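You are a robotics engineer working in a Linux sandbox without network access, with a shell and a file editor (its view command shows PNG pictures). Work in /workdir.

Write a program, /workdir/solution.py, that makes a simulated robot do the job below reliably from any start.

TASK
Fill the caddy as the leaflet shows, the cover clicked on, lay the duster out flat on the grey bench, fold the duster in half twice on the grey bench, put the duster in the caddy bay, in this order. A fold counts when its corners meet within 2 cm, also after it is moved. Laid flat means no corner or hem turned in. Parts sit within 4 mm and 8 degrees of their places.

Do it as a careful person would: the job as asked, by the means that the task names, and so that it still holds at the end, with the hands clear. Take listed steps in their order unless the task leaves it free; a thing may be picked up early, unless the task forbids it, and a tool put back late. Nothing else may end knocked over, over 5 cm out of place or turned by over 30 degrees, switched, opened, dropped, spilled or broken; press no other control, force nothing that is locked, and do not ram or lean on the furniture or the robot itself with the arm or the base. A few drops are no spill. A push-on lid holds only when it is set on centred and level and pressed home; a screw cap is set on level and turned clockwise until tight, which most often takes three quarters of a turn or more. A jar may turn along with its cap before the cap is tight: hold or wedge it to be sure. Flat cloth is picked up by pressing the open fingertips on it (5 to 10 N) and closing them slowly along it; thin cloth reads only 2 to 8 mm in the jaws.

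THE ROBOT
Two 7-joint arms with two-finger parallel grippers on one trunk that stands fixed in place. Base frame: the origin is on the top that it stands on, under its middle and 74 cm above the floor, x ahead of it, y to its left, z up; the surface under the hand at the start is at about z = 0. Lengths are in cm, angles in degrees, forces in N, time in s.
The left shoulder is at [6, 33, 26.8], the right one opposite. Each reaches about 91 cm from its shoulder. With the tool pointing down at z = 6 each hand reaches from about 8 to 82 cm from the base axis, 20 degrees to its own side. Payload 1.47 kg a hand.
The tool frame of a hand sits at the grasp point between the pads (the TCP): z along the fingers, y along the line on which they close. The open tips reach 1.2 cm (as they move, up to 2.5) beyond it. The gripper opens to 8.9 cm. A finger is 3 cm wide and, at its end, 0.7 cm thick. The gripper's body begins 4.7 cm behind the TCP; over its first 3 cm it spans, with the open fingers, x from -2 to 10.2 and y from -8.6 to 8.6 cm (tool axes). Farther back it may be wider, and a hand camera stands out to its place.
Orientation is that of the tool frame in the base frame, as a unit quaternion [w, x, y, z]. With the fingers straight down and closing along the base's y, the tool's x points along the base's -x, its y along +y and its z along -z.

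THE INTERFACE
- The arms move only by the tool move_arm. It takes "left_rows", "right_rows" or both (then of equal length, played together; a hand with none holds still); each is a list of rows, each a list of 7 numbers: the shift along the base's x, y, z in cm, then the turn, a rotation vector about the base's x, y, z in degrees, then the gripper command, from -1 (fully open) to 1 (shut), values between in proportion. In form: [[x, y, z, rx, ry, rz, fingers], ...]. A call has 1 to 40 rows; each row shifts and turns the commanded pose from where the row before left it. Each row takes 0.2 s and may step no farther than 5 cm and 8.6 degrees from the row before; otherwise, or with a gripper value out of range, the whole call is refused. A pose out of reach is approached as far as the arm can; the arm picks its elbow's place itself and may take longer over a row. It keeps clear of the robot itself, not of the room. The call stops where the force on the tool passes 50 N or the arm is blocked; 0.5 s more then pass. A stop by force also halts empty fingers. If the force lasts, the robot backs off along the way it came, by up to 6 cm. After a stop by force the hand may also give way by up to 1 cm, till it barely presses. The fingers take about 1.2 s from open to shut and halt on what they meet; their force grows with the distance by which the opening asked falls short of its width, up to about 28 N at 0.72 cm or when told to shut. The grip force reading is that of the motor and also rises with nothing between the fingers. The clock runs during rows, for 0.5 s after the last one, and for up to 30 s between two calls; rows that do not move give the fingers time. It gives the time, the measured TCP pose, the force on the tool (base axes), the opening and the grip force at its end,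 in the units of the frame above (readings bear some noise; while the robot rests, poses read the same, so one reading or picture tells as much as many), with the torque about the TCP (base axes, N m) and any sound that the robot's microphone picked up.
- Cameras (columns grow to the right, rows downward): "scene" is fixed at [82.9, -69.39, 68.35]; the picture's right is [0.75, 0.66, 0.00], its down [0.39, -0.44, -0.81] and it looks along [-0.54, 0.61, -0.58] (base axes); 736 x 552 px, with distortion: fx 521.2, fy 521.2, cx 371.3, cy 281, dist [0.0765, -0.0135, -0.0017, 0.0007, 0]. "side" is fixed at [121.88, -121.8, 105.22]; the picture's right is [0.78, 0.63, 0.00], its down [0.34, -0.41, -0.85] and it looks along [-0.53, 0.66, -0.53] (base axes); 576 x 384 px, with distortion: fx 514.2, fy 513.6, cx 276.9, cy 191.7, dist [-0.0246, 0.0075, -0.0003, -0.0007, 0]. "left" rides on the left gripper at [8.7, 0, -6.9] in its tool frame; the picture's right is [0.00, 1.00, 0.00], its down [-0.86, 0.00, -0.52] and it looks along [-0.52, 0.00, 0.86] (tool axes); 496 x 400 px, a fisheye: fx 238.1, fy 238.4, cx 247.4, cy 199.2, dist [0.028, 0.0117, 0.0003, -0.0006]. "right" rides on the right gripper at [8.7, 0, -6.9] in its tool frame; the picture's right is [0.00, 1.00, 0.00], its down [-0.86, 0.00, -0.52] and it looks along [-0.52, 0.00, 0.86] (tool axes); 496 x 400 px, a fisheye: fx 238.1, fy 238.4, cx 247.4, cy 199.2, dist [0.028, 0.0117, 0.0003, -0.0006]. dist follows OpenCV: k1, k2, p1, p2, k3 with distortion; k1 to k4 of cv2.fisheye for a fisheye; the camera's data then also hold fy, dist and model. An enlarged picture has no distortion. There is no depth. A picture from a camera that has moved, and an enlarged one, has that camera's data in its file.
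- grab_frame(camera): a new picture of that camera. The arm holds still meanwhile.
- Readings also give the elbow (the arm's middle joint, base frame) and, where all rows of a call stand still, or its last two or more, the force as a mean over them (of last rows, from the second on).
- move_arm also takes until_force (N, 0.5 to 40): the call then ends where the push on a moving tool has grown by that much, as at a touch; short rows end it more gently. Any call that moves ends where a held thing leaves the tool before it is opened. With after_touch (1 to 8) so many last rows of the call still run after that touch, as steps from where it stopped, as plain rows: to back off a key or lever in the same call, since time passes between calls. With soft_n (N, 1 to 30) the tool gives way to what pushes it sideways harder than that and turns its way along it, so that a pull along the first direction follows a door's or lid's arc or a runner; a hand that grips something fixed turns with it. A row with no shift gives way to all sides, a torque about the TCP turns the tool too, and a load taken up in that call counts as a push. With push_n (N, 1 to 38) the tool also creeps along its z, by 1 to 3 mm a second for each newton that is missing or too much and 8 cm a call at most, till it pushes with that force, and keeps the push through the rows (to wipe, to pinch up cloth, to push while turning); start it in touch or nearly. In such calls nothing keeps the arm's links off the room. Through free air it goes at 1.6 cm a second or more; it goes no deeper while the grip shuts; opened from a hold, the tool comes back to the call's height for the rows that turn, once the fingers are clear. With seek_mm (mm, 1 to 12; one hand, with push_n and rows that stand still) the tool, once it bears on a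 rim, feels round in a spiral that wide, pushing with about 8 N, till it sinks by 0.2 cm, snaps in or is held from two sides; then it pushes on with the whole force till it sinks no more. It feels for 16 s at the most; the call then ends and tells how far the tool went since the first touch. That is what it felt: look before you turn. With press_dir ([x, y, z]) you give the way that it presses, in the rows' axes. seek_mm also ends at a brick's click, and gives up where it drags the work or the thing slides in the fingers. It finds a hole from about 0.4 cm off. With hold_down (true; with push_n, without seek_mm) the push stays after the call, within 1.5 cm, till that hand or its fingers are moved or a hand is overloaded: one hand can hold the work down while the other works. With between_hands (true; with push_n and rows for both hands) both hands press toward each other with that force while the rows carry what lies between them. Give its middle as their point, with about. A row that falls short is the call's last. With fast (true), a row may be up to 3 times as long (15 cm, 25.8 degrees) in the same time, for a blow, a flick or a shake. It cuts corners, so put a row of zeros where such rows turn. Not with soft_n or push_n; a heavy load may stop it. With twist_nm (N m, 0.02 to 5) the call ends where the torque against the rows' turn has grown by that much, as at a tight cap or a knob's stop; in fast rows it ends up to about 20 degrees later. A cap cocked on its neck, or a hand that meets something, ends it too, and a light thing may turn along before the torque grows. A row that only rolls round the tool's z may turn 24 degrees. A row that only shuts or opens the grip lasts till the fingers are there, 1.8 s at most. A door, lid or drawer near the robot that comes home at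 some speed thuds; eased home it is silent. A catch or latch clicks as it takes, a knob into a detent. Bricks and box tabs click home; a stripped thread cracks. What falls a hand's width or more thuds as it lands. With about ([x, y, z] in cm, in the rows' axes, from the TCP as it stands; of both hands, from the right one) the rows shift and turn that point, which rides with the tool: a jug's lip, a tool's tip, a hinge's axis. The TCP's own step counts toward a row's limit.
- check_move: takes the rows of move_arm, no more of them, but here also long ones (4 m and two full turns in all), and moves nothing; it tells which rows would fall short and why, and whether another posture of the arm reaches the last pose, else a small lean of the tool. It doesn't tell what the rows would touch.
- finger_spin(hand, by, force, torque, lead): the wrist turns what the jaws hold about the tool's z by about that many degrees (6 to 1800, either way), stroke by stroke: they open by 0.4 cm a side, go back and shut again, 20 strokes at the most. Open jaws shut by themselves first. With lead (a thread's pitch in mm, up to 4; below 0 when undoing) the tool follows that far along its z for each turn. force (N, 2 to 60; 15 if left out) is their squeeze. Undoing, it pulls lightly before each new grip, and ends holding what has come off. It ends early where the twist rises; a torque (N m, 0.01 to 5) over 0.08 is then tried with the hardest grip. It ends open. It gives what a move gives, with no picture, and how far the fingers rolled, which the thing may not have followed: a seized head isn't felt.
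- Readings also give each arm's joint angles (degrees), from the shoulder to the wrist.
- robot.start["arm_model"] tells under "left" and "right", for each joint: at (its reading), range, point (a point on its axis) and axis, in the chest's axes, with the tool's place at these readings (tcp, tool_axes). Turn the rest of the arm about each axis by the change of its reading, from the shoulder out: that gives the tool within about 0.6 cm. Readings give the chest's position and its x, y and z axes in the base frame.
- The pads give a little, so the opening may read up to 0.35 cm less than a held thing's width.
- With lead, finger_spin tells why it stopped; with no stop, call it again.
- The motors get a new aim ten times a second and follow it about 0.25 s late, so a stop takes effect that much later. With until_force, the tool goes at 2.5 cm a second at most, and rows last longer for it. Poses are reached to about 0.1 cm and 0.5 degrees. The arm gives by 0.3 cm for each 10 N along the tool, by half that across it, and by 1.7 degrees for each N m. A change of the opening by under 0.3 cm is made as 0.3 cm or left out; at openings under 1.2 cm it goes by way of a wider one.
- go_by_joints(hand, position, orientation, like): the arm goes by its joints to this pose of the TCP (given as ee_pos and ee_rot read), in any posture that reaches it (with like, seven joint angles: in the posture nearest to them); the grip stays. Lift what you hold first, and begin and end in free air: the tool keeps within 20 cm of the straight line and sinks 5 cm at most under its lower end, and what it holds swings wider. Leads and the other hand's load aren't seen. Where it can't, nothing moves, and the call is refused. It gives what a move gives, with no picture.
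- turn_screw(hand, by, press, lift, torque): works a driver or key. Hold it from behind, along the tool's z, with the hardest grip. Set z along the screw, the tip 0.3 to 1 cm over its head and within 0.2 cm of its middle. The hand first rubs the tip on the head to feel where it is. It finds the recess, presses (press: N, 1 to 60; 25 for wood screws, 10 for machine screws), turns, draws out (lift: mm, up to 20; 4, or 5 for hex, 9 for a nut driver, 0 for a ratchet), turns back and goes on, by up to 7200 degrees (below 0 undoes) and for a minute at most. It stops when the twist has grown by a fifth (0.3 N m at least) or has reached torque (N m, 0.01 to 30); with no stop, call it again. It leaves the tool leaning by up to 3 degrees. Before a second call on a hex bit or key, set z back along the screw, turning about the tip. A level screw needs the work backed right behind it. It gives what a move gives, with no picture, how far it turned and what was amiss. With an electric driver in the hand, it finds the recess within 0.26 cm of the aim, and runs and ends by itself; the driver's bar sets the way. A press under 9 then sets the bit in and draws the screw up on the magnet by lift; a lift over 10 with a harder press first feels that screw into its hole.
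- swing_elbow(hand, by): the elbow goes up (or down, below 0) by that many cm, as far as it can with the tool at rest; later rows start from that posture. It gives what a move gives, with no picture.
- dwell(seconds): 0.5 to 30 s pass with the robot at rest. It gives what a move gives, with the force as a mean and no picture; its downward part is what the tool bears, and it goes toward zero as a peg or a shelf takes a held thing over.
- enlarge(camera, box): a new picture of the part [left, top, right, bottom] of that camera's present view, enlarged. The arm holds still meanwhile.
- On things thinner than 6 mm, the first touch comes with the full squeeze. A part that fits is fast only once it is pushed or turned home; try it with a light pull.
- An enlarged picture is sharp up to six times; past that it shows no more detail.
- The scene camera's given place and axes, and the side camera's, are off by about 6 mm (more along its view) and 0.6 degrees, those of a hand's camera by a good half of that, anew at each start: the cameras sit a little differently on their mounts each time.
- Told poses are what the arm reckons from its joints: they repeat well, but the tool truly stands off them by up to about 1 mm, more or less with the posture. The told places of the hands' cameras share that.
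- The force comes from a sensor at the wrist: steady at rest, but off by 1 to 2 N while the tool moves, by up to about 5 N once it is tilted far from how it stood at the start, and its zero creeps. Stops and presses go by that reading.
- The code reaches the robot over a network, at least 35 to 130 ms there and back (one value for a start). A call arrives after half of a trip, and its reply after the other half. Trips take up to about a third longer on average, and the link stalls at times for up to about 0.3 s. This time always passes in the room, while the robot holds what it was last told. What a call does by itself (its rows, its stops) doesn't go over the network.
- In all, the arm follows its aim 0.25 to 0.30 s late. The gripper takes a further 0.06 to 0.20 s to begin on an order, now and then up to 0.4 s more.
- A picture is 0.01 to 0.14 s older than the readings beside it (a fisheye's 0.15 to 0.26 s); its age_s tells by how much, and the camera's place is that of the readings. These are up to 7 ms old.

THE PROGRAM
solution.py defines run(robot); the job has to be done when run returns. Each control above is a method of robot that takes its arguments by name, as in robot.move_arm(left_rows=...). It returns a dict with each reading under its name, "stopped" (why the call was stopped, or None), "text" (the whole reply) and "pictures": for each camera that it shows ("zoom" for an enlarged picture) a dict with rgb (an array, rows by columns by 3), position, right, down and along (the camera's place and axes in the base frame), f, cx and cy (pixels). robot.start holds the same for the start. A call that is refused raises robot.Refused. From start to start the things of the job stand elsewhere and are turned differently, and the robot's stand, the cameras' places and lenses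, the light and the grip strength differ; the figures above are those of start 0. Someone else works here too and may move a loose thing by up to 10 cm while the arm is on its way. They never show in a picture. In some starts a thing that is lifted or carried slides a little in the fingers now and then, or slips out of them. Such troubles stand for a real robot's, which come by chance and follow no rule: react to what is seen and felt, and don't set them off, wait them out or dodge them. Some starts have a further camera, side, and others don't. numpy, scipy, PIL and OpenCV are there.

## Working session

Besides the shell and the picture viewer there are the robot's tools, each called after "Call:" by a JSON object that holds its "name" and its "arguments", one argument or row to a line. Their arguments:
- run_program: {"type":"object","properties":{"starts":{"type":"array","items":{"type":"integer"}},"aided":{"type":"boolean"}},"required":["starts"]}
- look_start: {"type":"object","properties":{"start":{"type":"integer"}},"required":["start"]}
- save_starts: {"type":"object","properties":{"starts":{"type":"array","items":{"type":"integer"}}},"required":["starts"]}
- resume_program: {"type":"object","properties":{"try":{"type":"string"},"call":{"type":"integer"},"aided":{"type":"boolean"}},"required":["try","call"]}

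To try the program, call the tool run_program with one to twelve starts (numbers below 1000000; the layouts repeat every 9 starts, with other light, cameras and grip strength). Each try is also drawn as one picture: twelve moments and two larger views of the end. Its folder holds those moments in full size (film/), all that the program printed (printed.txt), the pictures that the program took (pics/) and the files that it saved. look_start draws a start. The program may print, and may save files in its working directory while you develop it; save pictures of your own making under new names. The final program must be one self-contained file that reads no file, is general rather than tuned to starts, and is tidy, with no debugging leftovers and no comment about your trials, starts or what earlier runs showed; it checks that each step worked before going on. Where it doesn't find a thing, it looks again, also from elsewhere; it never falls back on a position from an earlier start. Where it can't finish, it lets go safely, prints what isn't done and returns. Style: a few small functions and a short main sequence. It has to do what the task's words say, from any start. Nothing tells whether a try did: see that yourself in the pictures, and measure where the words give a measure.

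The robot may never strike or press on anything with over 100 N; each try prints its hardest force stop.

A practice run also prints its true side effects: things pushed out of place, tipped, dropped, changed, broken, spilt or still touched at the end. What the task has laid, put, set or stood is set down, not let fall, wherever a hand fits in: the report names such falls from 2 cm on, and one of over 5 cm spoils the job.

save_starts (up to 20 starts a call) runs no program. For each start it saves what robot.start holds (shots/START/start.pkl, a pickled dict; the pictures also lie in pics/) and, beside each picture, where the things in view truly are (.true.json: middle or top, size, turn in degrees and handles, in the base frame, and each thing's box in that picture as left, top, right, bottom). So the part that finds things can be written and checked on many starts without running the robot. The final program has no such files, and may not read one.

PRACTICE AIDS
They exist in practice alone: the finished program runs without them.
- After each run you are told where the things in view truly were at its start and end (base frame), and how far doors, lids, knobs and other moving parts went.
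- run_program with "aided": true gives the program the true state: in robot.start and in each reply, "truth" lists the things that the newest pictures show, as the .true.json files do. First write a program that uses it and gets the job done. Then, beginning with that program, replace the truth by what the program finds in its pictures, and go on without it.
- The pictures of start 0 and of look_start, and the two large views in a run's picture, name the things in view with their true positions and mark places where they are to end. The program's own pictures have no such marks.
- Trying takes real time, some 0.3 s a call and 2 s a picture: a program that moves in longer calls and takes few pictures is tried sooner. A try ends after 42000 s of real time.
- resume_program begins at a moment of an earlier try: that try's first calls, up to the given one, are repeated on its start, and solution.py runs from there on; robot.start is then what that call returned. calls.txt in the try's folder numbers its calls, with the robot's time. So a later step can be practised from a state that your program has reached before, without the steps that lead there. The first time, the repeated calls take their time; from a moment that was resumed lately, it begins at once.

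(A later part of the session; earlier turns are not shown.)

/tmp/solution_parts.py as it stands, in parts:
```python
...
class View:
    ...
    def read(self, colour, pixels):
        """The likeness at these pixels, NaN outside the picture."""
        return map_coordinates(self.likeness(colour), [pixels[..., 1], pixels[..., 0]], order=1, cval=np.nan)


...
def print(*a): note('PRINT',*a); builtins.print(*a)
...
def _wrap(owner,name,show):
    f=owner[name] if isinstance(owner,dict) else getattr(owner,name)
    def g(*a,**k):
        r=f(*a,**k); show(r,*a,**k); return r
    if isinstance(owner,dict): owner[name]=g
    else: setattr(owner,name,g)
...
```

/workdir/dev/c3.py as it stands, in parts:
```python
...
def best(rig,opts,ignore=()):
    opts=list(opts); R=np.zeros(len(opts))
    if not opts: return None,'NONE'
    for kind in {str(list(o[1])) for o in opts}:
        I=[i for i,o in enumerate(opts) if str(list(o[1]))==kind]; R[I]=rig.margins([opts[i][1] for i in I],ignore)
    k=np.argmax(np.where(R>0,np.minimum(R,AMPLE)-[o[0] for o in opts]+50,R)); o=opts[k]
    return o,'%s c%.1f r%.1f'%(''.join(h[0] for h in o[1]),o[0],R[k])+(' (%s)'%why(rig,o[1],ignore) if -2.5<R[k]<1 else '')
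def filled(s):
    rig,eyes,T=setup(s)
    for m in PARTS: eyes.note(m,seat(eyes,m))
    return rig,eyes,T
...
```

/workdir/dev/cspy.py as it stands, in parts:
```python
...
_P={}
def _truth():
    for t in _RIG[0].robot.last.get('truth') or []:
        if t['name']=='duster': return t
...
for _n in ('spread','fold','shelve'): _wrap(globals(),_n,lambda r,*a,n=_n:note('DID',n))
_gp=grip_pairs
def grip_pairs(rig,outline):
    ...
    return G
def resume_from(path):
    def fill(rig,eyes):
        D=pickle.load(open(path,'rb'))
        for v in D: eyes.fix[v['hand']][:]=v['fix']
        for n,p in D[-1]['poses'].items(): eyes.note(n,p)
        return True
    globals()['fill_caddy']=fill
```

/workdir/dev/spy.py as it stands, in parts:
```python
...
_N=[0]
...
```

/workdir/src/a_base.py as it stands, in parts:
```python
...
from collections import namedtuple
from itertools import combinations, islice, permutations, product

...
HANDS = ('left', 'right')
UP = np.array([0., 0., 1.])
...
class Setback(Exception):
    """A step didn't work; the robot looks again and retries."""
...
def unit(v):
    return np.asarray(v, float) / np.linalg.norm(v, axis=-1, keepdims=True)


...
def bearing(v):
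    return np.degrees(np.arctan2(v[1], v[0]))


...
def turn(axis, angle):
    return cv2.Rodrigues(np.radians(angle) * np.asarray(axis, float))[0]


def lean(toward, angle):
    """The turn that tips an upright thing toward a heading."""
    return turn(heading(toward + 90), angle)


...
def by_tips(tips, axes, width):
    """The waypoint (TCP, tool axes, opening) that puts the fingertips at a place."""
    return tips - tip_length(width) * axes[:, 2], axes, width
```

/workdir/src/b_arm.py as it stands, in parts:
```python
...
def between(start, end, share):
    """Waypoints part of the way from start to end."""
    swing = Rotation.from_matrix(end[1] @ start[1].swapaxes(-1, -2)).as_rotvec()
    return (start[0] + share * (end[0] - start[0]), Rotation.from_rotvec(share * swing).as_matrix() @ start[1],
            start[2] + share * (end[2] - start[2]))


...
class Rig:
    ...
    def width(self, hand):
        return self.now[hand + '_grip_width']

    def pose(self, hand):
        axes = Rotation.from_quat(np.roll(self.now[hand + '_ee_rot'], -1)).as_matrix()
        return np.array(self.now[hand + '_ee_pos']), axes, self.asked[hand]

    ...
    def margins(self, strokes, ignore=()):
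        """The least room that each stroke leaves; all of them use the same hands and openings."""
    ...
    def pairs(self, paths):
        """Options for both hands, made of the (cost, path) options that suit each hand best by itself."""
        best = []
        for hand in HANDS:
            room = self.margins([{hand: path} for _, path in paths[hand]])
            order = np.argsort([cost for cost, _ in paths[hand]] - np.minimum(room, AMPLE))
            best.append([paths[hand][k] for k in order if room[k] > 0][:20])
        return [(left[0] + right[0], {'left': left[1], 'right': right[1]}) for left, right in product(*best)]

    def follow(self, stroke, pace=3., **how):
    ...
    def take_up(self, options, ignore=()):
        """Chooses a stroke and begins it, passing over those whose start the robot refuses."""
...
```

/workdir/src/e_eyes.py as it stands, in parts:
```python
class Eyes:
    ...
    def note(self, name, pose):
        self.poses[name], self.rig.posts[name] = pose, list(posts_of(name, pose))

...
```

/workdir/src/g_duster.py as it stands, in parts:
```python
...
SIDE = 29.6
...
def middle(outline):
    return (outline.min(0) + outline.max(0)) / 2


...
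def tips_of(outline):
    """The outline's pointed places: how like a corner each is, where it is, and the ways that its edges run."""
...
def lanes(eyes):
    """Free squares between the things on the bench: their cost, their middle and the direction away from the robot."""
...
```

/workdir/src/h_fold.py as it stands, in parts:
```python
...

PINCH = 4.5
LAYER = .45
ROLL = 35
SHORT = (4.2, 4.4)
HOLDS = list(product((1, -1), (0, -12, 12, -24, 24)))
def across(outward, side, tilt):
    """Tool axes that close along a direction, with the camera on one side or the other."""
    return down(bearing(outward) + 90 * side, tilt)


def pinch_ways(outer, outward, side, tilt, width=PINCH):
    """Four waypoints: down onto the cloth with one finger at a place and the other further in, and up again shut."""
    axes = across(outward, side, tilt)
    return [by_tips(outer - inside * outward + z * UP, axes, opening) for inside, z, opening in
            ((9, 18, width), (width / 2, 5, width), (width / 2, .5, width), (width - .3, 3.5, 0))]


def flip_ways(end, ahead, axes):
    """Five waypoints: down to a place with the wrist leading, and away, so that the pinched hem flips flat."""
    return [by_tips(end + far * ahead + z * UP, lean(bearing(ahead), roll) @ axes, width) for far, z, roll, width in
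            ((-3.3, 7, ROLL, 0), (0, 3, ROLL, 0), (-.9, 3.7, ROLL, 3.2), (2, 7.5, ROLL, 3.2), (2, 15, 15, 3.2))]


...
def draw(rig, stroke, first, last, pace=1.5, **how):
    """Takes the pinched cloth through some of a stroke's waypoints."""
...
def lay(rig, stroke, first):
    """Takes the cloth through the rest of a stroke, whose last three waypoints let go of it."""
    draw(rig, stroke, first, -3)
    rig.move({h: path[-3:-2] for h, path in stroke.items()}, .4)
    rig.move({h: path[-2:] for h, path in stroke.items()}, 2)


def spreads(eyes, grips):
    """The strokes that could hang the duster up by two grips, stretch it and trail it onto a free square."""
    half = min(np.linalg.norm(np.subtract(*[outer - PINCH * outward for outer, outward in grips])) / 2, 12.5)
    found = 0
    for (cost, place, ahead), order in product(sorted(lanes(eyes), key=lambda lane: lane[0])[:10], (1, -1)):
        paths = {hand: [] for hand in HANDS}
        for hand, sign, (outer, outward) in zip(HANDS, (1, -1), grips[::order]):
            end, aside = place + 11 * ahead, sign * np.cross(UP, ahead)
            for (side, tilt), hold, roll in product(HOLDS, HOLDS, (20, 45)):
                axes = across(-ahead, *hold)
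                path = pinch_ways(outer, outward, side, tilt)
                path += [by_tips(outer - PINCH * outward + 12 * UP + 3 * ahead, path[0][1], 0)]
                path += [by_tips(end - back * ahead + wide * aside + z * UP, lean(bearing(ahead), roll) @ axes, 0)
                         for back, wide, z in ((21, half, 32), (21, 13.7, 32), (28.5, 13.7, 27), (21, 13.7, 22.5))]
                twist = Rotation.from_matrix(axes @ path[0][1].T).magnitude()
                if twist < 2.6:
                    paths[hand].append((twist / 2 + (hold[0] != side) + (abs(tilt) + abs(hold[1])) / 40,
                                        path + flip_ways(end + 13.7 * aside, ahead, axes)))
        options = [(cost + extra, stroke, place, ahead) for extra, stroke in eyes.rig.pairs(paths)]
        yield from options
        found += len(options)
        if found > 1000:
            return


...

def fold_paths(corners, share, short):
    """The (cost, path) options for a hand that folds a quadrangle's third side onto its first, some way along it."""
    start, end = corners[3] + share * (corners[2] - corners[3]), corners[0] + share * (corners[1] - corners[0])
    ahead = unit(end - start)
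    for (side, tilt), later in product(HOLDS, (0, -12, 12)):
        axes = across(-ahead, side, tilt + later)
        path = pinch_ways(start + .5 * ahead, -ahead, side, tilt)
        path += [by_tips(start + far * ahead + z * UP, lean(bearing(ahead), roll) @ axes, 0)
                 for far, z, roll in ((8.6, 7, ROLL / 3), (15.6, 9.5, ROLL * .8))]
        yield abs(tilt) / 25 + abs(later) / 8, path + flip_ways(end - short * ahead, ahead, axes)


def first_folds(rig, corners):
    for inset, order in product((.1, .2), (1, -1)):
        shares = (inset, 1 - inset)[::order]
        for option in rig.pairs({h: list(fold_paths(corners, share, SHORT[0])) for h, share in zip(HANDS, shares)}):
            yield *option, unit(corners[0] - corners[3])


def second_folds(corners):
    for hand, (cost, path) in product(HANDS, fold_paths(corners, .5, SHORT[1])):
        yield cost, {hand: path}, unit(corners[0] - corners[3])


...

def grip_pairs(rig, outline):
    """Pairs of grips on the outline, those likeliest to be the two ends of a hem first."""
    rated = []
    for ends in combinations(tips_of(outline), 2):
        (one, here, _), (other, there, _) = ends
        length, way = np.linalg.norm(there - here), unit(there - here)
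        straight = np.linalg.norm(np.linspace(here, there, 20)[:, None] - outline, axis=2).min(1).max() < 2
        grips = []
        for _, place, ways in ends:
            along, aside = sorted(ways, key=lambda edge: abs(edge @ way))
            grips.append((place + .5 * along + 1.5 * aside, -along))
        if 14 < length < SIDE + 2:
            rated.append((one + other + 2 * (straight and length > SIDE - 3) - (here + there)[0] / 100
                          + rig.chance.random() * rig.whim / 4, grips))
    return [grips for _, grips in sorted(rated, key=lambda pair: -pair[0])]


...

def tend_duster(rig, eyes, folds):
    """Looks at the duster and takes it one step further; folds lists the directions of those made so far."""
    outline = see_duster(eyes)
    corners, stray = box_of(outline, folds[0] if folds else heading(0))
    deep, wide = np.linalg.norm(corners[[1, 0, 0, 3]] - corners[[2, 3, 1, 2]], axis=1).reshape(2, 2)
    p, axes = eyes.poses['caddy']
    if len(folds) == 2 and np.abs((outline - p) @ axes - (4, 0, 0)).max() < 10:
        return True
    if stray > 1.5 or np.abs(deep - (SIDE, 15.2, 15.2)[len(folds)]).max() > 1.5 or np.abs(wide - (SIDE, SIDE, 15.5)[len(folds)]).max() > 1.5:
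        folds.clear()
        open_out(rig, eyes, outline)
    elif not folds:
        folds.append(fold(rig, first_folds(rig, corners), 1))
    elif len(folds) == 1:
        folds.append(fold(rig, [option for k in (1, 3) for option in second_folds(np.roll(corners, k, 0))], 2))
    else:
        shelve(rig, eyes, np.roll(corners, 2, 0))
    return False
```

View /tmp/m.png

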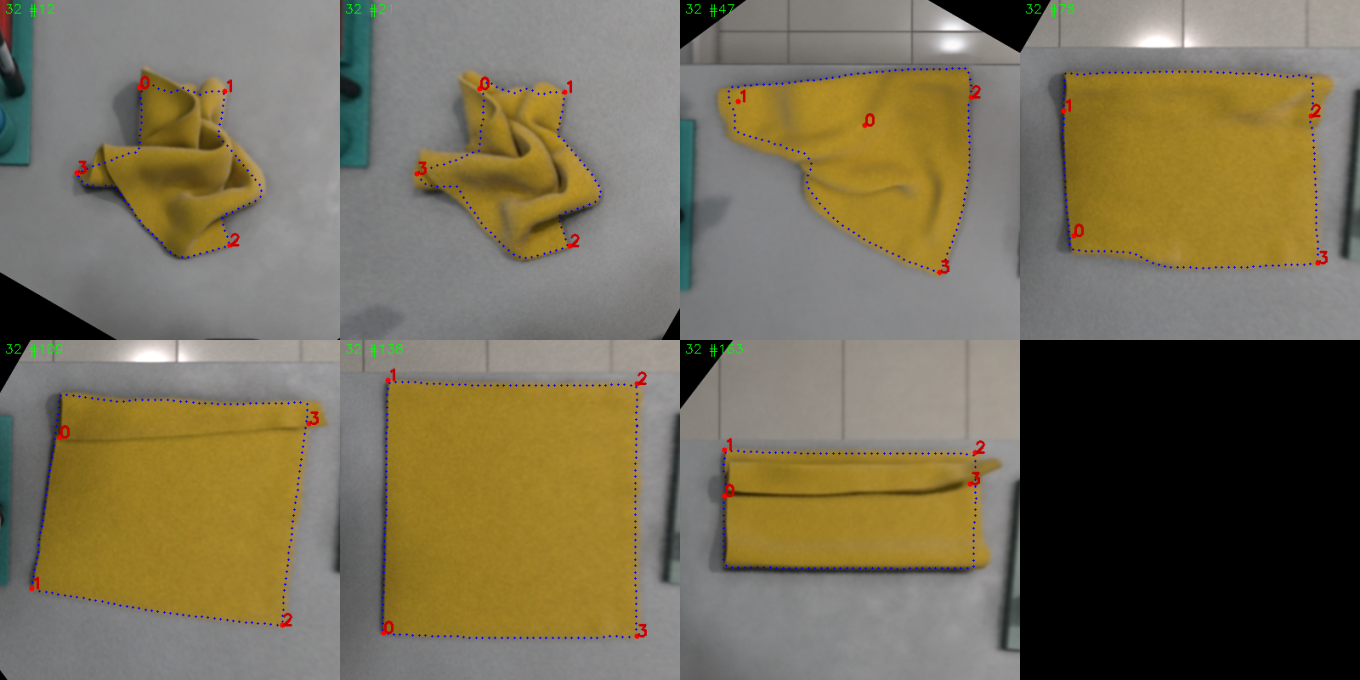

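```bash
cd /workdir
python3 - <<'E'
s=open('src/h_fold.py').read()
s=s.replace("PINCH = 4.5\n","PINCH = 3.4\nBITE = .4\nDROP = 3\n").replace("SHORT = (4.2, 4.4)","SHORT = (2.6, 4.4)")
s=s.replace("def pinch_ways(outer, outward, side, tilt, width=PINCH):","def pinch_ways(outer, outward, side, tilt, width):")
s=s.replace("((-3.3, 7, ROLL, 0), (0, 3, ROLL, 0), (-.9, 3.7, ROLL, 3.2), (2, 7.5, ROLL, 3.2), (2, 15, 15, 3.2))","((-3.3, 7, ROLL, 0), (0, DROP, ROLL, 0), (-.9, DROP + .7, ROLL, 3.2), (2, 7.5, ROLL, 3.2), (2, 15, 15, 3.2))")
a=s.index("def spreads("); b=s.index("def fold_paths(")
s=s[:a]+'''def trail_ways(place, ahead, aside, axes, roll):
    """Eight waypoints that trail the hanging duster onto a square, for a hand that is some way aside of its middle."""
    end = place + 12 * ahead + aside
    return [by_tips(end - back * ahead + z * UP, lean(bearing(ahead), roll) @ axes, 0)
            for back, z in ((22, 33), (29.5, 28), (22, 23.5))] + flip_ways(end, ahead, axes)


def spread_paths(tip, place, ahead, aside, half):
    """The (cost, path) options for a hand that takes a corner, with the trailing both at its narrowest and widest."""
    corner, edges = tip[1:]
    for (along, other), (side, tilt), hold, roll in product((edges, edges[::-1]), HOLDS, HOLDS[:3] + HOLDS[5:8], (20, 45)):
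        axes, outer = across(-ahead, *hold), corner + BITE * along + 1.5 * other
        path = pinch_ways(outer, -along, side, tilt, PINCH) + [by_tips(outer + 5 * along + 13 * UP, across(-along, side, tilt), 0)]
        twist = Rotation.from_matrix(axes @ path[0][1].T).magnitude()
        if twist < 2.4:
            yield (twist + 1.5 * (hold[0] != side) + (abs(tilt) + abs(hold[1])) / 40,
                   path + [way for wide in (half, 14) for way in trail_ways(place, ahead, wide * aside, axes, roll)])


def spreads(rig, squares, tips):
    """The strokes that could lay the duster out by two of its corners, on the best of the squares that will do."""
    half, options = np.clip(np.linalg.norm(tips[0][1] - tips[1][1]) / 2 - 2, 8, 12), []
    for (cost, place, ahead), order in product(squares, (1, -1)):
        aside = np.cross(UP, ahead)
        if len(options) < 500 and order * unit(tips[0][1] - tips[1][1]) @ aside > -.7:
            paths = {hand: list(spread_paths(tip, place, ahead, sign * aside, half))
                     for hand, sign, tip in zip(HANDS, (1, -1), tips[::order])}
            options += [(cost + extra, stroke, place) for extra, stroke in rig.pairs(paths)]
    return options


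def spread(rig, eyes, options):
    """Lifts the duster with both hands, pulls it taut between them and lays it out."""
    _, stroke, place = rig.take_up(options)
    pinch(rig, stroke, 1)
    eyes.duster = place
    draw(rig, stroke, 3, 6, 2.5)
    draw(rig, stroke, 13, 14, .4, until_force=2)
    narrow, wide = (np.linalg.norm(stroke['left'][k][0] - stroke['right'][k][0]) for k in (5, 13))
    share = (np.linalg.norm(rig.pose('left')[0] - rig.pose('right')[0]) - .6 - narrow) / (wide - narrow)
    lay(rig, {h: [between(*ways, share) for ways in zip(path[5:13], path[13:])] for h, path in stroke.items()}, 1)


'''+s[b:]
s=s.replace("def fold_paths(corners, share, short):","def fold_paths(corners, share, width, bite, short):").replace("pinch_ways(start + .5 * ahead, -ahead, side, tilt)","pinch_ways(start + bite * ahead, -ahead, side, tilt, width)")
s=s.replace("share, SHORT[0])","share, PINCH, BITE, SHORT[0])").replace(".5, SHORT[1])",".5, 4.5, .5, SHORT[1])")
a=s.index("def grip_pairs("); b=s.index("def tend_duster(")
s=s[:a]+'''def hem_ends(rig, outline):
    """Pairs of the outline's pointed places, those likeliest to be the two ends of a hem first."""
    tips, rated = list(tips_of(outline)), []
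    for i, j in combinations(range(len(tips)), 2):
        (one, here, _), (other, there, _) = tips[i], tips[j]
        length = np.linalg.norm(there - here)
        straight = np.linalg.norm(np.linspace(here, there, 20)[:, None] - outline, axis=2).min(1).max() < 2
        passed = min(max([0] + [1 + tip[0] / 1.5 for tip in arc]) for arc in (tips[i + 1:j], tips[j + 1:] + tips[:i]))
        if 14 < length < SIDE + 2:
            rated.append((one + other - 3 * passed + 2 * (straight and length > SIDE - 3) - (here + there)[0] / 50
                          + rig.chance.random() * rig.whim / 4, (tips[i], tips[j])))
    return [pair for _, pair in sorted(rated, key=lambda entry: -entry[0])]


def open_out(rig, eyes, outline):
    squares = sorted(lanes(eyes), key=lambda lane: lane[0])[:6]
    for tips in hem_ends(rig, outline):
        options = spreads(rig, squares, tips)
        if options:
            return spread(rig, eyes, options)
    raise Setback('no corners of the duster are in reach')


'''+s[b:]
open('src/h_fold.py','w').write(s)
s=open('src/b_arm.py').read()
s=s.replace('''        return [(left[0] + right[0], {'left': left[1], 'right': right[1]}) for left, right in product(*best)]
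''','''        options = [(left[0] + right[0], {'left': left[1], 'right': right[1]}) for left, right in product(*best)]
        return list(compress(options, self.margins([stroke for _, stroke in options]) > 0)) if options else []
''')
open('src/b_arm.py','w').write(s)
s=open('dev/cspy.py').read()
a=s.index("_gp=grip_pairs"); b=s.index("def resume_from")
s=s[:a]+'''def _who(p):
    t=_truth()
    if not t: return '?'
    d=np.linalg.norm(np.array(t['own_corners'])*(1,1,0)-p,axis=1); return 'c%d:%.1f'%(d.argmin(),d.min())
_wrap(globals(),'hem_ends',lambda G,rig,outline:note('TIPS',*['%.1f %s'%(s,_who(p)) for s,p,_ in tips_of(outline)]))
_wrap(globals(),'spreads',lambda o,rig,sq,tips:note('TRY',*[_who(t[1]) for t in tips],len(o)))
_EV=[]
def _ev(kind,**k): _EV.append(dict(kind=kind,n=_N[0],par={a:globals()[a] for a in _P.get('names',())},**k)); pickle.dump(_EV,open('events.pkl','wb'))
_pinch=pinch
def pinch(rig,stroke,layers):
    t=_truth()
    try: _pinch(rig,stroke,layers)
    finally: _ev('pinch',layers=layers,stroke=stroke,truth=t,w={h:rig.width(h) for h in stroke},pose={h:rig.pose(h) for h in stroke})
_wrap(globals(),'lay',lambda r,rig,stroke,first:_ev('lay',stroke=stroke))
_wrap(globals(),'see_duster',lambda r,eyes:_ev('see',outline=r,truth=_truth()))
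'''+s[b:]
open('dev/cspy.py','w').write(s)
E
sed -i 's/import combinations, islice/import combinations, compress, islice/' src/a_base.py
cat > /tmp/c7.py <<'E'
exec(open('/workdir/dev/c3.py').read())
O=[v['outline'] for v in pickle.load(open('/workdir/runs/047_start32/views.pkl','rb')) if 'outline' in v]
r0,e0,T0=filled(5); p0,A0=e0.poses['caddy']
for s in map(int,sys.argv[1:]):
    rig,eyes,T=filled(s); p,A=eyes.poses['caddy']; C=np.array(T['duster']['own_corners'])*(1,1,0); C0=np.array(T0['duster']['own_corners'])*(1,1,0)
    R=turn(UP,bearing(C[3]-C[1])-bearing(C0[3]-C0[1])); sq=sorted(lanes(eyes),key=lambda l:l[0])[:6]
    for o in O[:2]:
        o=(o-C0.mean(0))@R.T+C.mean(0); out=[]
        for tips in hem_ends(rig,o)[:3]:
            t0=time.time(); op=spreads(rig,sq,tips)
            out.append('%s n%d %.0fs %s'%([int(np.linalg.norm(C-t[1],axis=1).argmin()) for t in tips],len(op),time.time()-t0,op and best(rig,op)[1]))
            if op: break
        print(s,*out,sep=' | ')
E
(python3 /tmp/c7.py 5 1 2 > /tmp/o1 & python3 /tmp/c7.py 3 8 > /tmp/o2; wait); cat /tmp/o1 /tmp/o2
```

```text
5 | [3, 2] n22 17s lr c3.1 r0.1 (arms 0.1@0 rj7 2.4@2 rmast 3.3@2)
5 | [1, 2] n39 31s lr c3.8 r2.0
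1 | [3, 2] n23 16s lr c3.9 r0.1 (arms 0.1@0 rj7 2.4@2 rmast 3.3@2)
1 | [1, 2] n31 28s lr c4.3 r1.2
2 | [3, 2] n14 13s lr c5.7 r0.6 (arms 0.6@0 rbeh 0.8@20 lstr 1.3@19)
2 | [1, 2] n0 20s [] | [3, 2] n24 14s lr c5.3 r0.1 (arms 0.1@0 rbeh 0.9@20 lstr 1.3@19)
3 | [3, 2] n7 13s lr c7.5 r0.6 (arms 0.6@0 rwr 1.4@2 lstr 1.7@19)
3 | [1, 2] n0 14s [] | [3, 2] n10 13s lr c7.0 r0.1 (arms 0.1@0 lstr 1.7@19 rwr 2.2@2)
8 | [3, 2] n127 13s lr c4.4 r0.2 (arms 0.2@0 rwr 0.6@2 lbeh 1.7@4)
8 | [1, 2] n90 22s lr c5.7 r2.2
```

```bash
cd /workdir && ls && wc -l src/*.py && cat src/a_base.py src/b_arm.py
```

```text
build.sh
dev
last.sh
mont.py
pics
runs
shots
solution.py
src
start0
z.sh
   69 src/a_base.py
  262 src/b_arm.py
  170 src/c_sight.py
   57 src/d_things.py
   96 src/e_eyes.py
  146 src/f_parts.py
  107 src/g_duster.py
  203 src/h_fold.py
   29 src/z_main.py
 1139 total
"""Fill the cleaning caddy, then spread, fold and stow the duster.

Lengths are in cm, angles in degrees and forces in N, all in the robot's base frame.
"""
from collections import namedtuple
from itertools import combinations, compress, islice, permutations, product

import cv2
import numpy as np
from scipy.ndimage import gaussian_filter, map_coordinates, minimum_filter1d
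from scipy.spatial import ConvexHull
from scipy.spatial.transform import Rotation

HANDS = ('left', 'right')
UP = np.array([0., 0., 1.])
OPEN = 8.9
HOVER = 20.
AMPLE = 2.5
PARK = {'left': ((50, 48, 45), 90), 'right': ((16, -68, 48), 180)}
# Posts are upright cylinders that the arms keep clear of: x, y, radius, top.
MAST = [(0, 0, 6, 10), (5, 0, 4, 10), (-1, 0, 3.5, 30), (-5, 0, 5, 85)]


class Setback(Exception):
    """A step didn't work; the robot looks again and retries."""


# ---------------------------------------------------------------- geometry

def unit(v):
    return np.asarray(v, float) / np.linalg.norm(v, axis=-1, keepdims=True)


def heading(angle):
    return np.array([np.cos(np.radians(angle)), np.sin(np.radians(angle)), 0.])


def bearing(v):
    return np.degrees(np.arctan2(v[1], v[0]))


def at_height(p, z):
    return np.array([p[0], p[1], z], float)


def turn(axis, angle):
    return cv2.Rodrigues(np.radians(angle) * np.asarray(axis, float))[0]


def lean(toward, angle):
    """The turn that tips an upright thing toward a heading."""
    return turn(heading(toward + 90), angle)


def down(yaw, tilt=0.):
    """Tool axes with the fingers down, the camera behind the heading and the wrist tipped along it."""
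    return lean(yaw, tilt) @ turn(UP, yaw) @ np.diag([-1., 1., -1.])


def tip_length(width):
    """How far the fingertips reach beyond the TCP at an opening."""
    return np.sqrt(5.5 ** 2 - (width / 2 - .9) ** 2) - 3


def by_tips(tips, axes, width):
    """The waypoint (TCP, tool axes, opening) that puts the fingertips at a place."""
    return tips - tip_length(width) * axes[:, 2], axes, width


# ---------------------------------------------------------------- arms

class Arm:
    """Kinematics and rough shape of one arm, for many postures at once."""

    def __init__(self, model, chest):
        self.at = np.array(model['at'])
        self.range = np.array(model['range'])
        self.points = np.array(model['point']) + chest
        self.axes = np.array([unit(axis) for axis in model['axis']])
        self.tcp = np.array(model['tcp']) + chest
        self.tool = Rotation.from_matrix(np.array(model['tool_axes']).T).as_matrix()
        self.shoulder = self.points[0]

    def forward(self, q):
        """The TCP, the tool's axes, and each joint's point and axis."""
        spin, shift = np.tile(np.eye(3), (len(q), 1, 1)), np.zeros((len(q), 3))
        points, axes = [], []
        for point, axis, angle in zip(self.points, self.axes, np.radians(q - self.at).T):
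            points.append(spin @ point + shift)
            axes.append(spin @ axis)
            cross = np.cross(np.eye(3), axis)
            spin = spin @ (np.eye(3) + np.multiply.outer(np.sin(angle), cross)
                           + np.multiply.outer(1 - np.cos(angle), cross @ cross))
            shift = points[-1] - spin @ point
        return spin @ self.tcp + shift, spin @ self.tool, np.stack(points, 1), np.stack(axes, 1)

    def reach(self, q, p, axes, rounds=3, free=np.ones(7)):
        """The postures that least joint motion leads to, and by how much they miss."""
        for _ in range(rounds):
            tcp, tool, points, pivots = self.forward(q)
            gain = np.concatenate([np.cross(pivots, tcp[:, None] - points) / 30, pivots], 2) * free[:, None]
            miss = np.c_[(p - tcp) / 30, np.cross(tool, axes, axis=1).sum(2) / 2]
            step = (gain @ np.linalg.solve(gain.swapaxes(1, 2) @ gain + 1e-3 * np.eye(6), miss[..., None]))[..., 0]
            q = q + np.degrees(step / np.maximum(1, 2 * np.abs(step).max(1, keepdims=True)))
        return q, 30 * np.linalg.norm(miss, axis=1)

    def upright(self, p, axes):
        """The postures with the elbow straight up that reach these poses."""
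        q = np.tile([0., 0, 0, 125, 0, 55, 0], (len(p), 1))
        q[:, 0] = bearing((p - 20 * axes[:, :, 2] - self.shoulder).T) * self.axes[0, 2]
        roll = self.forward(q)[1].swapaxes(1, 2) @ axes
        q[:, 6] = bearing([roll[:, 0, 0] + roll[:, 1, 1], roll[:, 1, 0] - roll[:, 0, 1]])
        q[:, 6] *= np.sign(self.axes[6] @ self.tool[:, 2])
        q = self.reach(q, p, axes, 12, np.array([1, 1, 0, 1, 1, 1, 1]))[0]
        q[:, 6] = (q[:, 6] + 180) % 360 - 180
        return q

    def balls(self, q, width):
        """Balls (x, y, z, radius) that cover the fingers (the first four), the hand and the arm."""
        tcp, tool, points, axes = self.forward(q)
        knuckle, back = np.interp(width, [0, 4, OPEN], [4.4, 6.1, 7.7]), np.interp(width, [0, 4, OPEN], [4.4, 5.1, 7])
        half = [(0, width / 2 + .2, tip_length(width) - 1.4, 1.4), (0, width / 2 + .8, -2.4, 1.5),
                (0, knuckle, -back, 1), (.4, 2.6, -7.4, 2.9), (0, 1.6, -12.5, 3.9)]
        hand = np.array([(x, side * y, z, r) for x, y, z, r in half for side in (1, -1)]
                        + [(-3.7, 0, -10, 2.6), (9.2, 0, -8.3, 1.9), (5.5, 0, -10.7, 1.2), (0, 0, -18, 4.3),
                           (0, 0, -24.7, 5)])
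        wrist, elbow = points[:, 5], points[:, 3]
        back = axes[:, 4] * np.sign(((elbow - wrist) * axes[:, 4]).sum(1, keepdims=True))
        links = [wrist + k * back for k in (0, 10, 20, 30)] + [elbow, (points[:, 2] + self.shoulder) / 2]
        links += [points[:, 0] + k * axes[:, 1] for k in (-8, 8)] + [points[:, 0] - k * UP for k in (0, 10, 20)]
        centres = np.concatenate([tcp[:, None] + hand[:, :3] @ tool.swapaxes(1, 2), np.stack(links, 1)], 1)
        return centres, np.r_[hand[:, 3], 6.5, 6, 6, 7, 7.5, 8, 7, 7, 9, 8.8, 9]

    def ease(self, q):
        """How far (in cm, roughly) a posture is from a joint's end, a stretched arm or an elbow far behind."""
        tcp, _, points, _ = self.forward(q)
        slack = np.minimum(q - self.range[:, 0], self.range[:, 1] - q).min(1)
        out, elbow = (tcp - self.shoulder)[:, :2], (points[:, 3] - self.shoulder)[:, :2]
        behind = np.linalg.norm(elbow, axis=1) * ((out * elbow).sum(1) < 0)
        return np.min([(slack - 5) / 4, (q[:, 3] - 38) / 8, (np.abs(q[:, 5]) - 8) / 4, (13.5 - behind) / 2,
                       (points[:, 3, 2] - 30) / 2], 0)


def between(start, end, share):
    """Waypoints part of the way from start to end."""
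    swing = Rotation.from_matrix(end[1] @ start[1].swapaxes(-1, -2)).as_rotvec()
    return (start[0] + share * (end[0] - start[0]), Rotation.from_rotvec(share * swing).as_matrix() @ start[1],
            start[2] + share * (end[2] - start[2]))


def steps_needed(start, end, length, angle):
    swing = Rotation.from_matrix(end[1] @ start[1].swapaxes(-1, -2)).magnitude()
    shift = np.linalg.norm(end[0] - start[0], axis=-1)
    return int(np.ceil(max(np.max(shift) / length, np.degrees(np.max(swing)) / angle, 1)))


def gap(one, other):
    """The least distance between two sets of balls."""
    (a, ra), (b, rb) = one, other
    square = (a ** 2).sum(2)[:, :, None] + (b ** 2).sum(2)[:, None] - 2 * a @ b.swapaxes(1, 2)
    return (np.sqrt(np.maximum(square, 0)) - ra[:, None] - rb).min((1, 2))


def post_gap(balls, posts):
    centres, radii = balls
    posts = np.array(posts, float)
    aside = np.linalg.norm(centres[:, :, None, :2] - posts[:, :2], axis=3) - posts[:, 2]
    above = centres[:, :, None, 2] - posts[:, 3]
    return (np.hypot(np.maximum(aside, 0), np.maximum(above, 0)) - radii[:, None]).min((1, 2))


class Rig:
    """Plans and makes the arms' moves. A stroke gives each hand that takes part a list of waypoints."""

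    def __init__(self, robot):
        self.robot, self.now = robot, robot.start
        chest = np.array(robot.start['chest position'])
        self.arms = {h: Arm(robot.start['arm_model'][h], chest) for h in HANDS}
        self.asked = {h: self.width(h) for h in HANDS}
        self.rest = {h: (np.array(p, float), down(yaw), OPEN) for h, (p, yaw) in PARK.items()}
        self.posts, self.sounds = {}, ''
        self.chance, self.whim = np.random.default_rng(0), 0

    def width(self, hand):
        return self.now[hand + '_grip_width']

    def pose(self, hand):
        axes = Rotation.from_quat(np.roll(self.now[hand + '_ee_rot'], -1)).as_matrix()
        return np.array(self.now[hand + '_ee_pos']), axes, self.asked[hand]

    def posture(self, hand, waypoint):
        return self.arms[hand].upright(waypoint[0][None], waypoint[1][None])

    def margins(self, strokes, ignore=()):
        """The least room that each stroke leaves; all of them use the same hands and openings."""
        paths = {h: [(np.array([s[h][k][0] for s in strokes]), np.array([s[h][k][1] for s in strokes]), way[2])
                     for k, way in enumerate(path)] for h, path in strokes[0].items()}
        posts = sum((group for name, group in self.posts.items() if name not in ignore), MAST)
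        q = {h: self.arms[h].upright(*path[0][:2]) for h, path in paths.items()}
        balls = {h: self.arms[h].balls(self.posture(h, self.rest[h]), OPEN) for h in HANDS if h not in paths}
        least = np.full(len(strokes), np.inf)
        for k in range(len(next(iter(paths.values())))):
            legs = {h: (path[max(k - 1, 0)], path[k]) for h, path in paths.items()}
            count = max(steps_needed(*leg, 5, 20) for leg in legs.values())
            for share in np.arange(1, count + 1) / count:
                for h, leg in legs.items():
                    p, axes, width = between(*leg, share)
                    q[h], miss = self.arms[h].reach(q[h], p, axes)
                    balls[h] = centres, radii = self.arms[h].balls(q[h], width)
                    own = gap((centres[:, :15], radii[:15]), (centres[:, -6:], radii[-6:]))
                    least = np.min([least, self.arms[h].ease(q[h]), np.where(miss > .3, -miss, np.inf), own,
                                    post_gap(balls[h], posts) - .3, 2 * ((centres[..., 2] - radii)[:, 4:-3].min(1) - 1)], 0)
                least = np.minimum(least, gap(balls['left'], balls['right']))
        return least

    def choose(self, options, ignore=()):
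        """Of (cost, stroke, ...) options, the one that best weighs its cost against the room it leaves.

        The whim blurs the costs, so that a retry goes about it in another way.
        """
        best, top, groups = None, -np.inf, {}
        options = sorted(((cost + self.whim * self.chance.random(), *rest) for cost, *rest in options), key=lambda o: o[0])
        for k, option in enumerate(options):
            kind = str([(h, [way[2] for way in path]) for h, path in option[1].items()])
            groups.setdefault((k // 200, kind), []).append(option)
        for group in groups.values():
            if AMPLE - group[0][0] > top:
                room = self.margins([option[1] for option in group], ignore)
                worth = np.where(room > 0, np.minimum(room, AMPLE) - [option[0] for option in group], -np.inf)
                if worth.max() > top:
                    best, top = group[worth.argmax()], worth.max()
        if best is None:
            raise Setback('no safe way for the arms')
        return best

    def pairs(self, paths):
        """Options for both hands, made of the (cost, path) options that suit each hand best by itself."""
        best = []
        for hand in HANDS:
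            room = self.margins([{hand: path} for _, path in paths[hand]])
            order = np.argsort([cost for cost, _ in paths[hand]] - np.minimum(room, AMPLE))
            best.append([paths[hand][k] for k in order if room[k] > 0][:20])
        options = [(left[0] + right[0], {'left': left[1], 'right': right[1]}) for left, right in product(*best)]
        return list(compress(options, self.margins([stroke for _, stroke in options]) > 0)) if options else []

    def follow(self, stroke, pace=3., **how):
        """Moves through the waypoints in straight lines, pace cm to a row. Tells why it stopped, if it did."""
        last, rows = {h: self.pose(h) for h in stroke}, {h: [] for h in stroke}
        for ways in zip(*stroke.values()):
            count = max(steps_needed(last[h], way, pace, min(8, 4 * pace)) for h, way in zip(stroke, ways))
            for h, (p, axes, width) in zip(stroke, ways):
                swing = Rotation.from_matrix(axes @ last[h][1].T).as_rotvec(degrees=True)
                rows[h] += [[*(p - last[h][0]) / count, *swing / count, w]
                            for w in np.linspace(last[h][2], width, count + 1)[1:]]
                last[h] = p, axes, width
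        return self.play(rows, **how)

    def play(self, rows, **how):
        """Plays rows of shift, turn and opening."""
        for first in range(0, len(next(iter(rows.values()))), 40):
            part = {h: np.array(rows[h][first:first + 40], float) for h in rows}
            self.asked.update({h: part[h][-1, 6] for h in part})
            self.now = self.robot.move_arm(**{h + '_rows': np.c_[r[:, :6], np.clip(1 - 2 * r[:, 6] / OPEN, -1, 1)].tolist()
                                              for h, r in part.items()}, **how)
            self.sounds += self.now.get('heard', '')
            if self.now['stopped'] or 'out of reach' in self.now['text']:
                return self.now['stopped'] or 'out of reach'
        return None

    def move(self, stroke, pace=3.):
        """Follows a stroke through free air."""
        stopped = self.follow(stroke, pace)
        if stopped:
            raise Setback(stopped)

    def grip(self, hands, width):
        return self.play({h: [[0, 0, 0, 0, 0, 0, width]] for h in hands})

    def rise(self):
        """Lifts each hand that is still low."""
        poses = {h: self.pose(h) for h in HANDS}
        low = {h: [(at_height(p, HOVER), axes, width)] for h, (p, axes, width) in poses.items() if p[2] < HOVER - 3}
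        if low:
            self.follow(low)

    def let_go(self):
        """Sets down whatever the hands hold, and lifts them."""
        held = {h: self.pose(h) for h in HANDS if self.asked[h] == 0 and self.width(h) > .25}
        if held:
            self.follow({h: [(at_height(p, 3), axes, 0)] for h, (p, axes, _) in held.items()}, .5, until_force=4)
            self.grip(held, min(OPEN, max(map(self.width, held)) + 2.5))
        self.rise()

    def jump(self, hand, waypoint):
        """Takes an empty hand by its joints to a waypoint, ending with the elbow up."""
        start, end = np.array(self.now[hand + '_joint angles']), self.posture(hand, waypoint)[0]
        if np.abs(end - start).max() < 8 and np.linalg.norm(self.pose(hand)[0] - waypoint[0]) < .3:
            return
        postures = np.linspace(start, end, 2 + int(abs(end[0] - start[0]) / 65))[1:]
        places, tools = self.arms[hand].forward(postures)[:2]
        places[-1], tools[-1] = waypoint[:2]
        for p, axes, like in zip(places, tools, postures):
            quaternion = np.roll(Rotation.from_matrix(axes).as_quat(), 1)
            self.now = self.robot.go_by_joints(hand=hand, position=p.tolist(), orientation=quaternion.tolist(),
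                                               like=like.tolist())
            if self.now['stopped']:
                raise Setback(self.now['stopped'])

    def begin(self, stroke):
        """Brings the hands to a stroke's first waypoints and parks the one that has no part in it."""
        self.rise()
        if len(stroke) == 2:
            self.jump('left', self.rest['left'])
        for hand in sorted(HANDS[::-1], key=lambda h: h in stroke):
            self.jump(hand, stroke[hand][0] if hand in stroke else self.rest[hand])
        for hand, path in stroke.items():
            if abs(self.asked[hand] - path[0][2]) > .2:
                self.grip([hand], path[0][2])

    def take_up(self, options, ignore=()):
        """Chooses a stroke and begins it, passing over those whose start the robot refuses."""
        options = list(options)
        for _ in range(5):
            option = self.choose(options, ignore)
            try:
                self.begin(option[1])
                return option
            except self.robot.Refused:
                hand, path = next(iter(option[1].items()))
                options = [o for o in options if hand not in o[1] or np.abs(o[1][hand][0][1] - path[0][1]).max() > .3]
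        raise Setback('the robot finds no way to the start')
```

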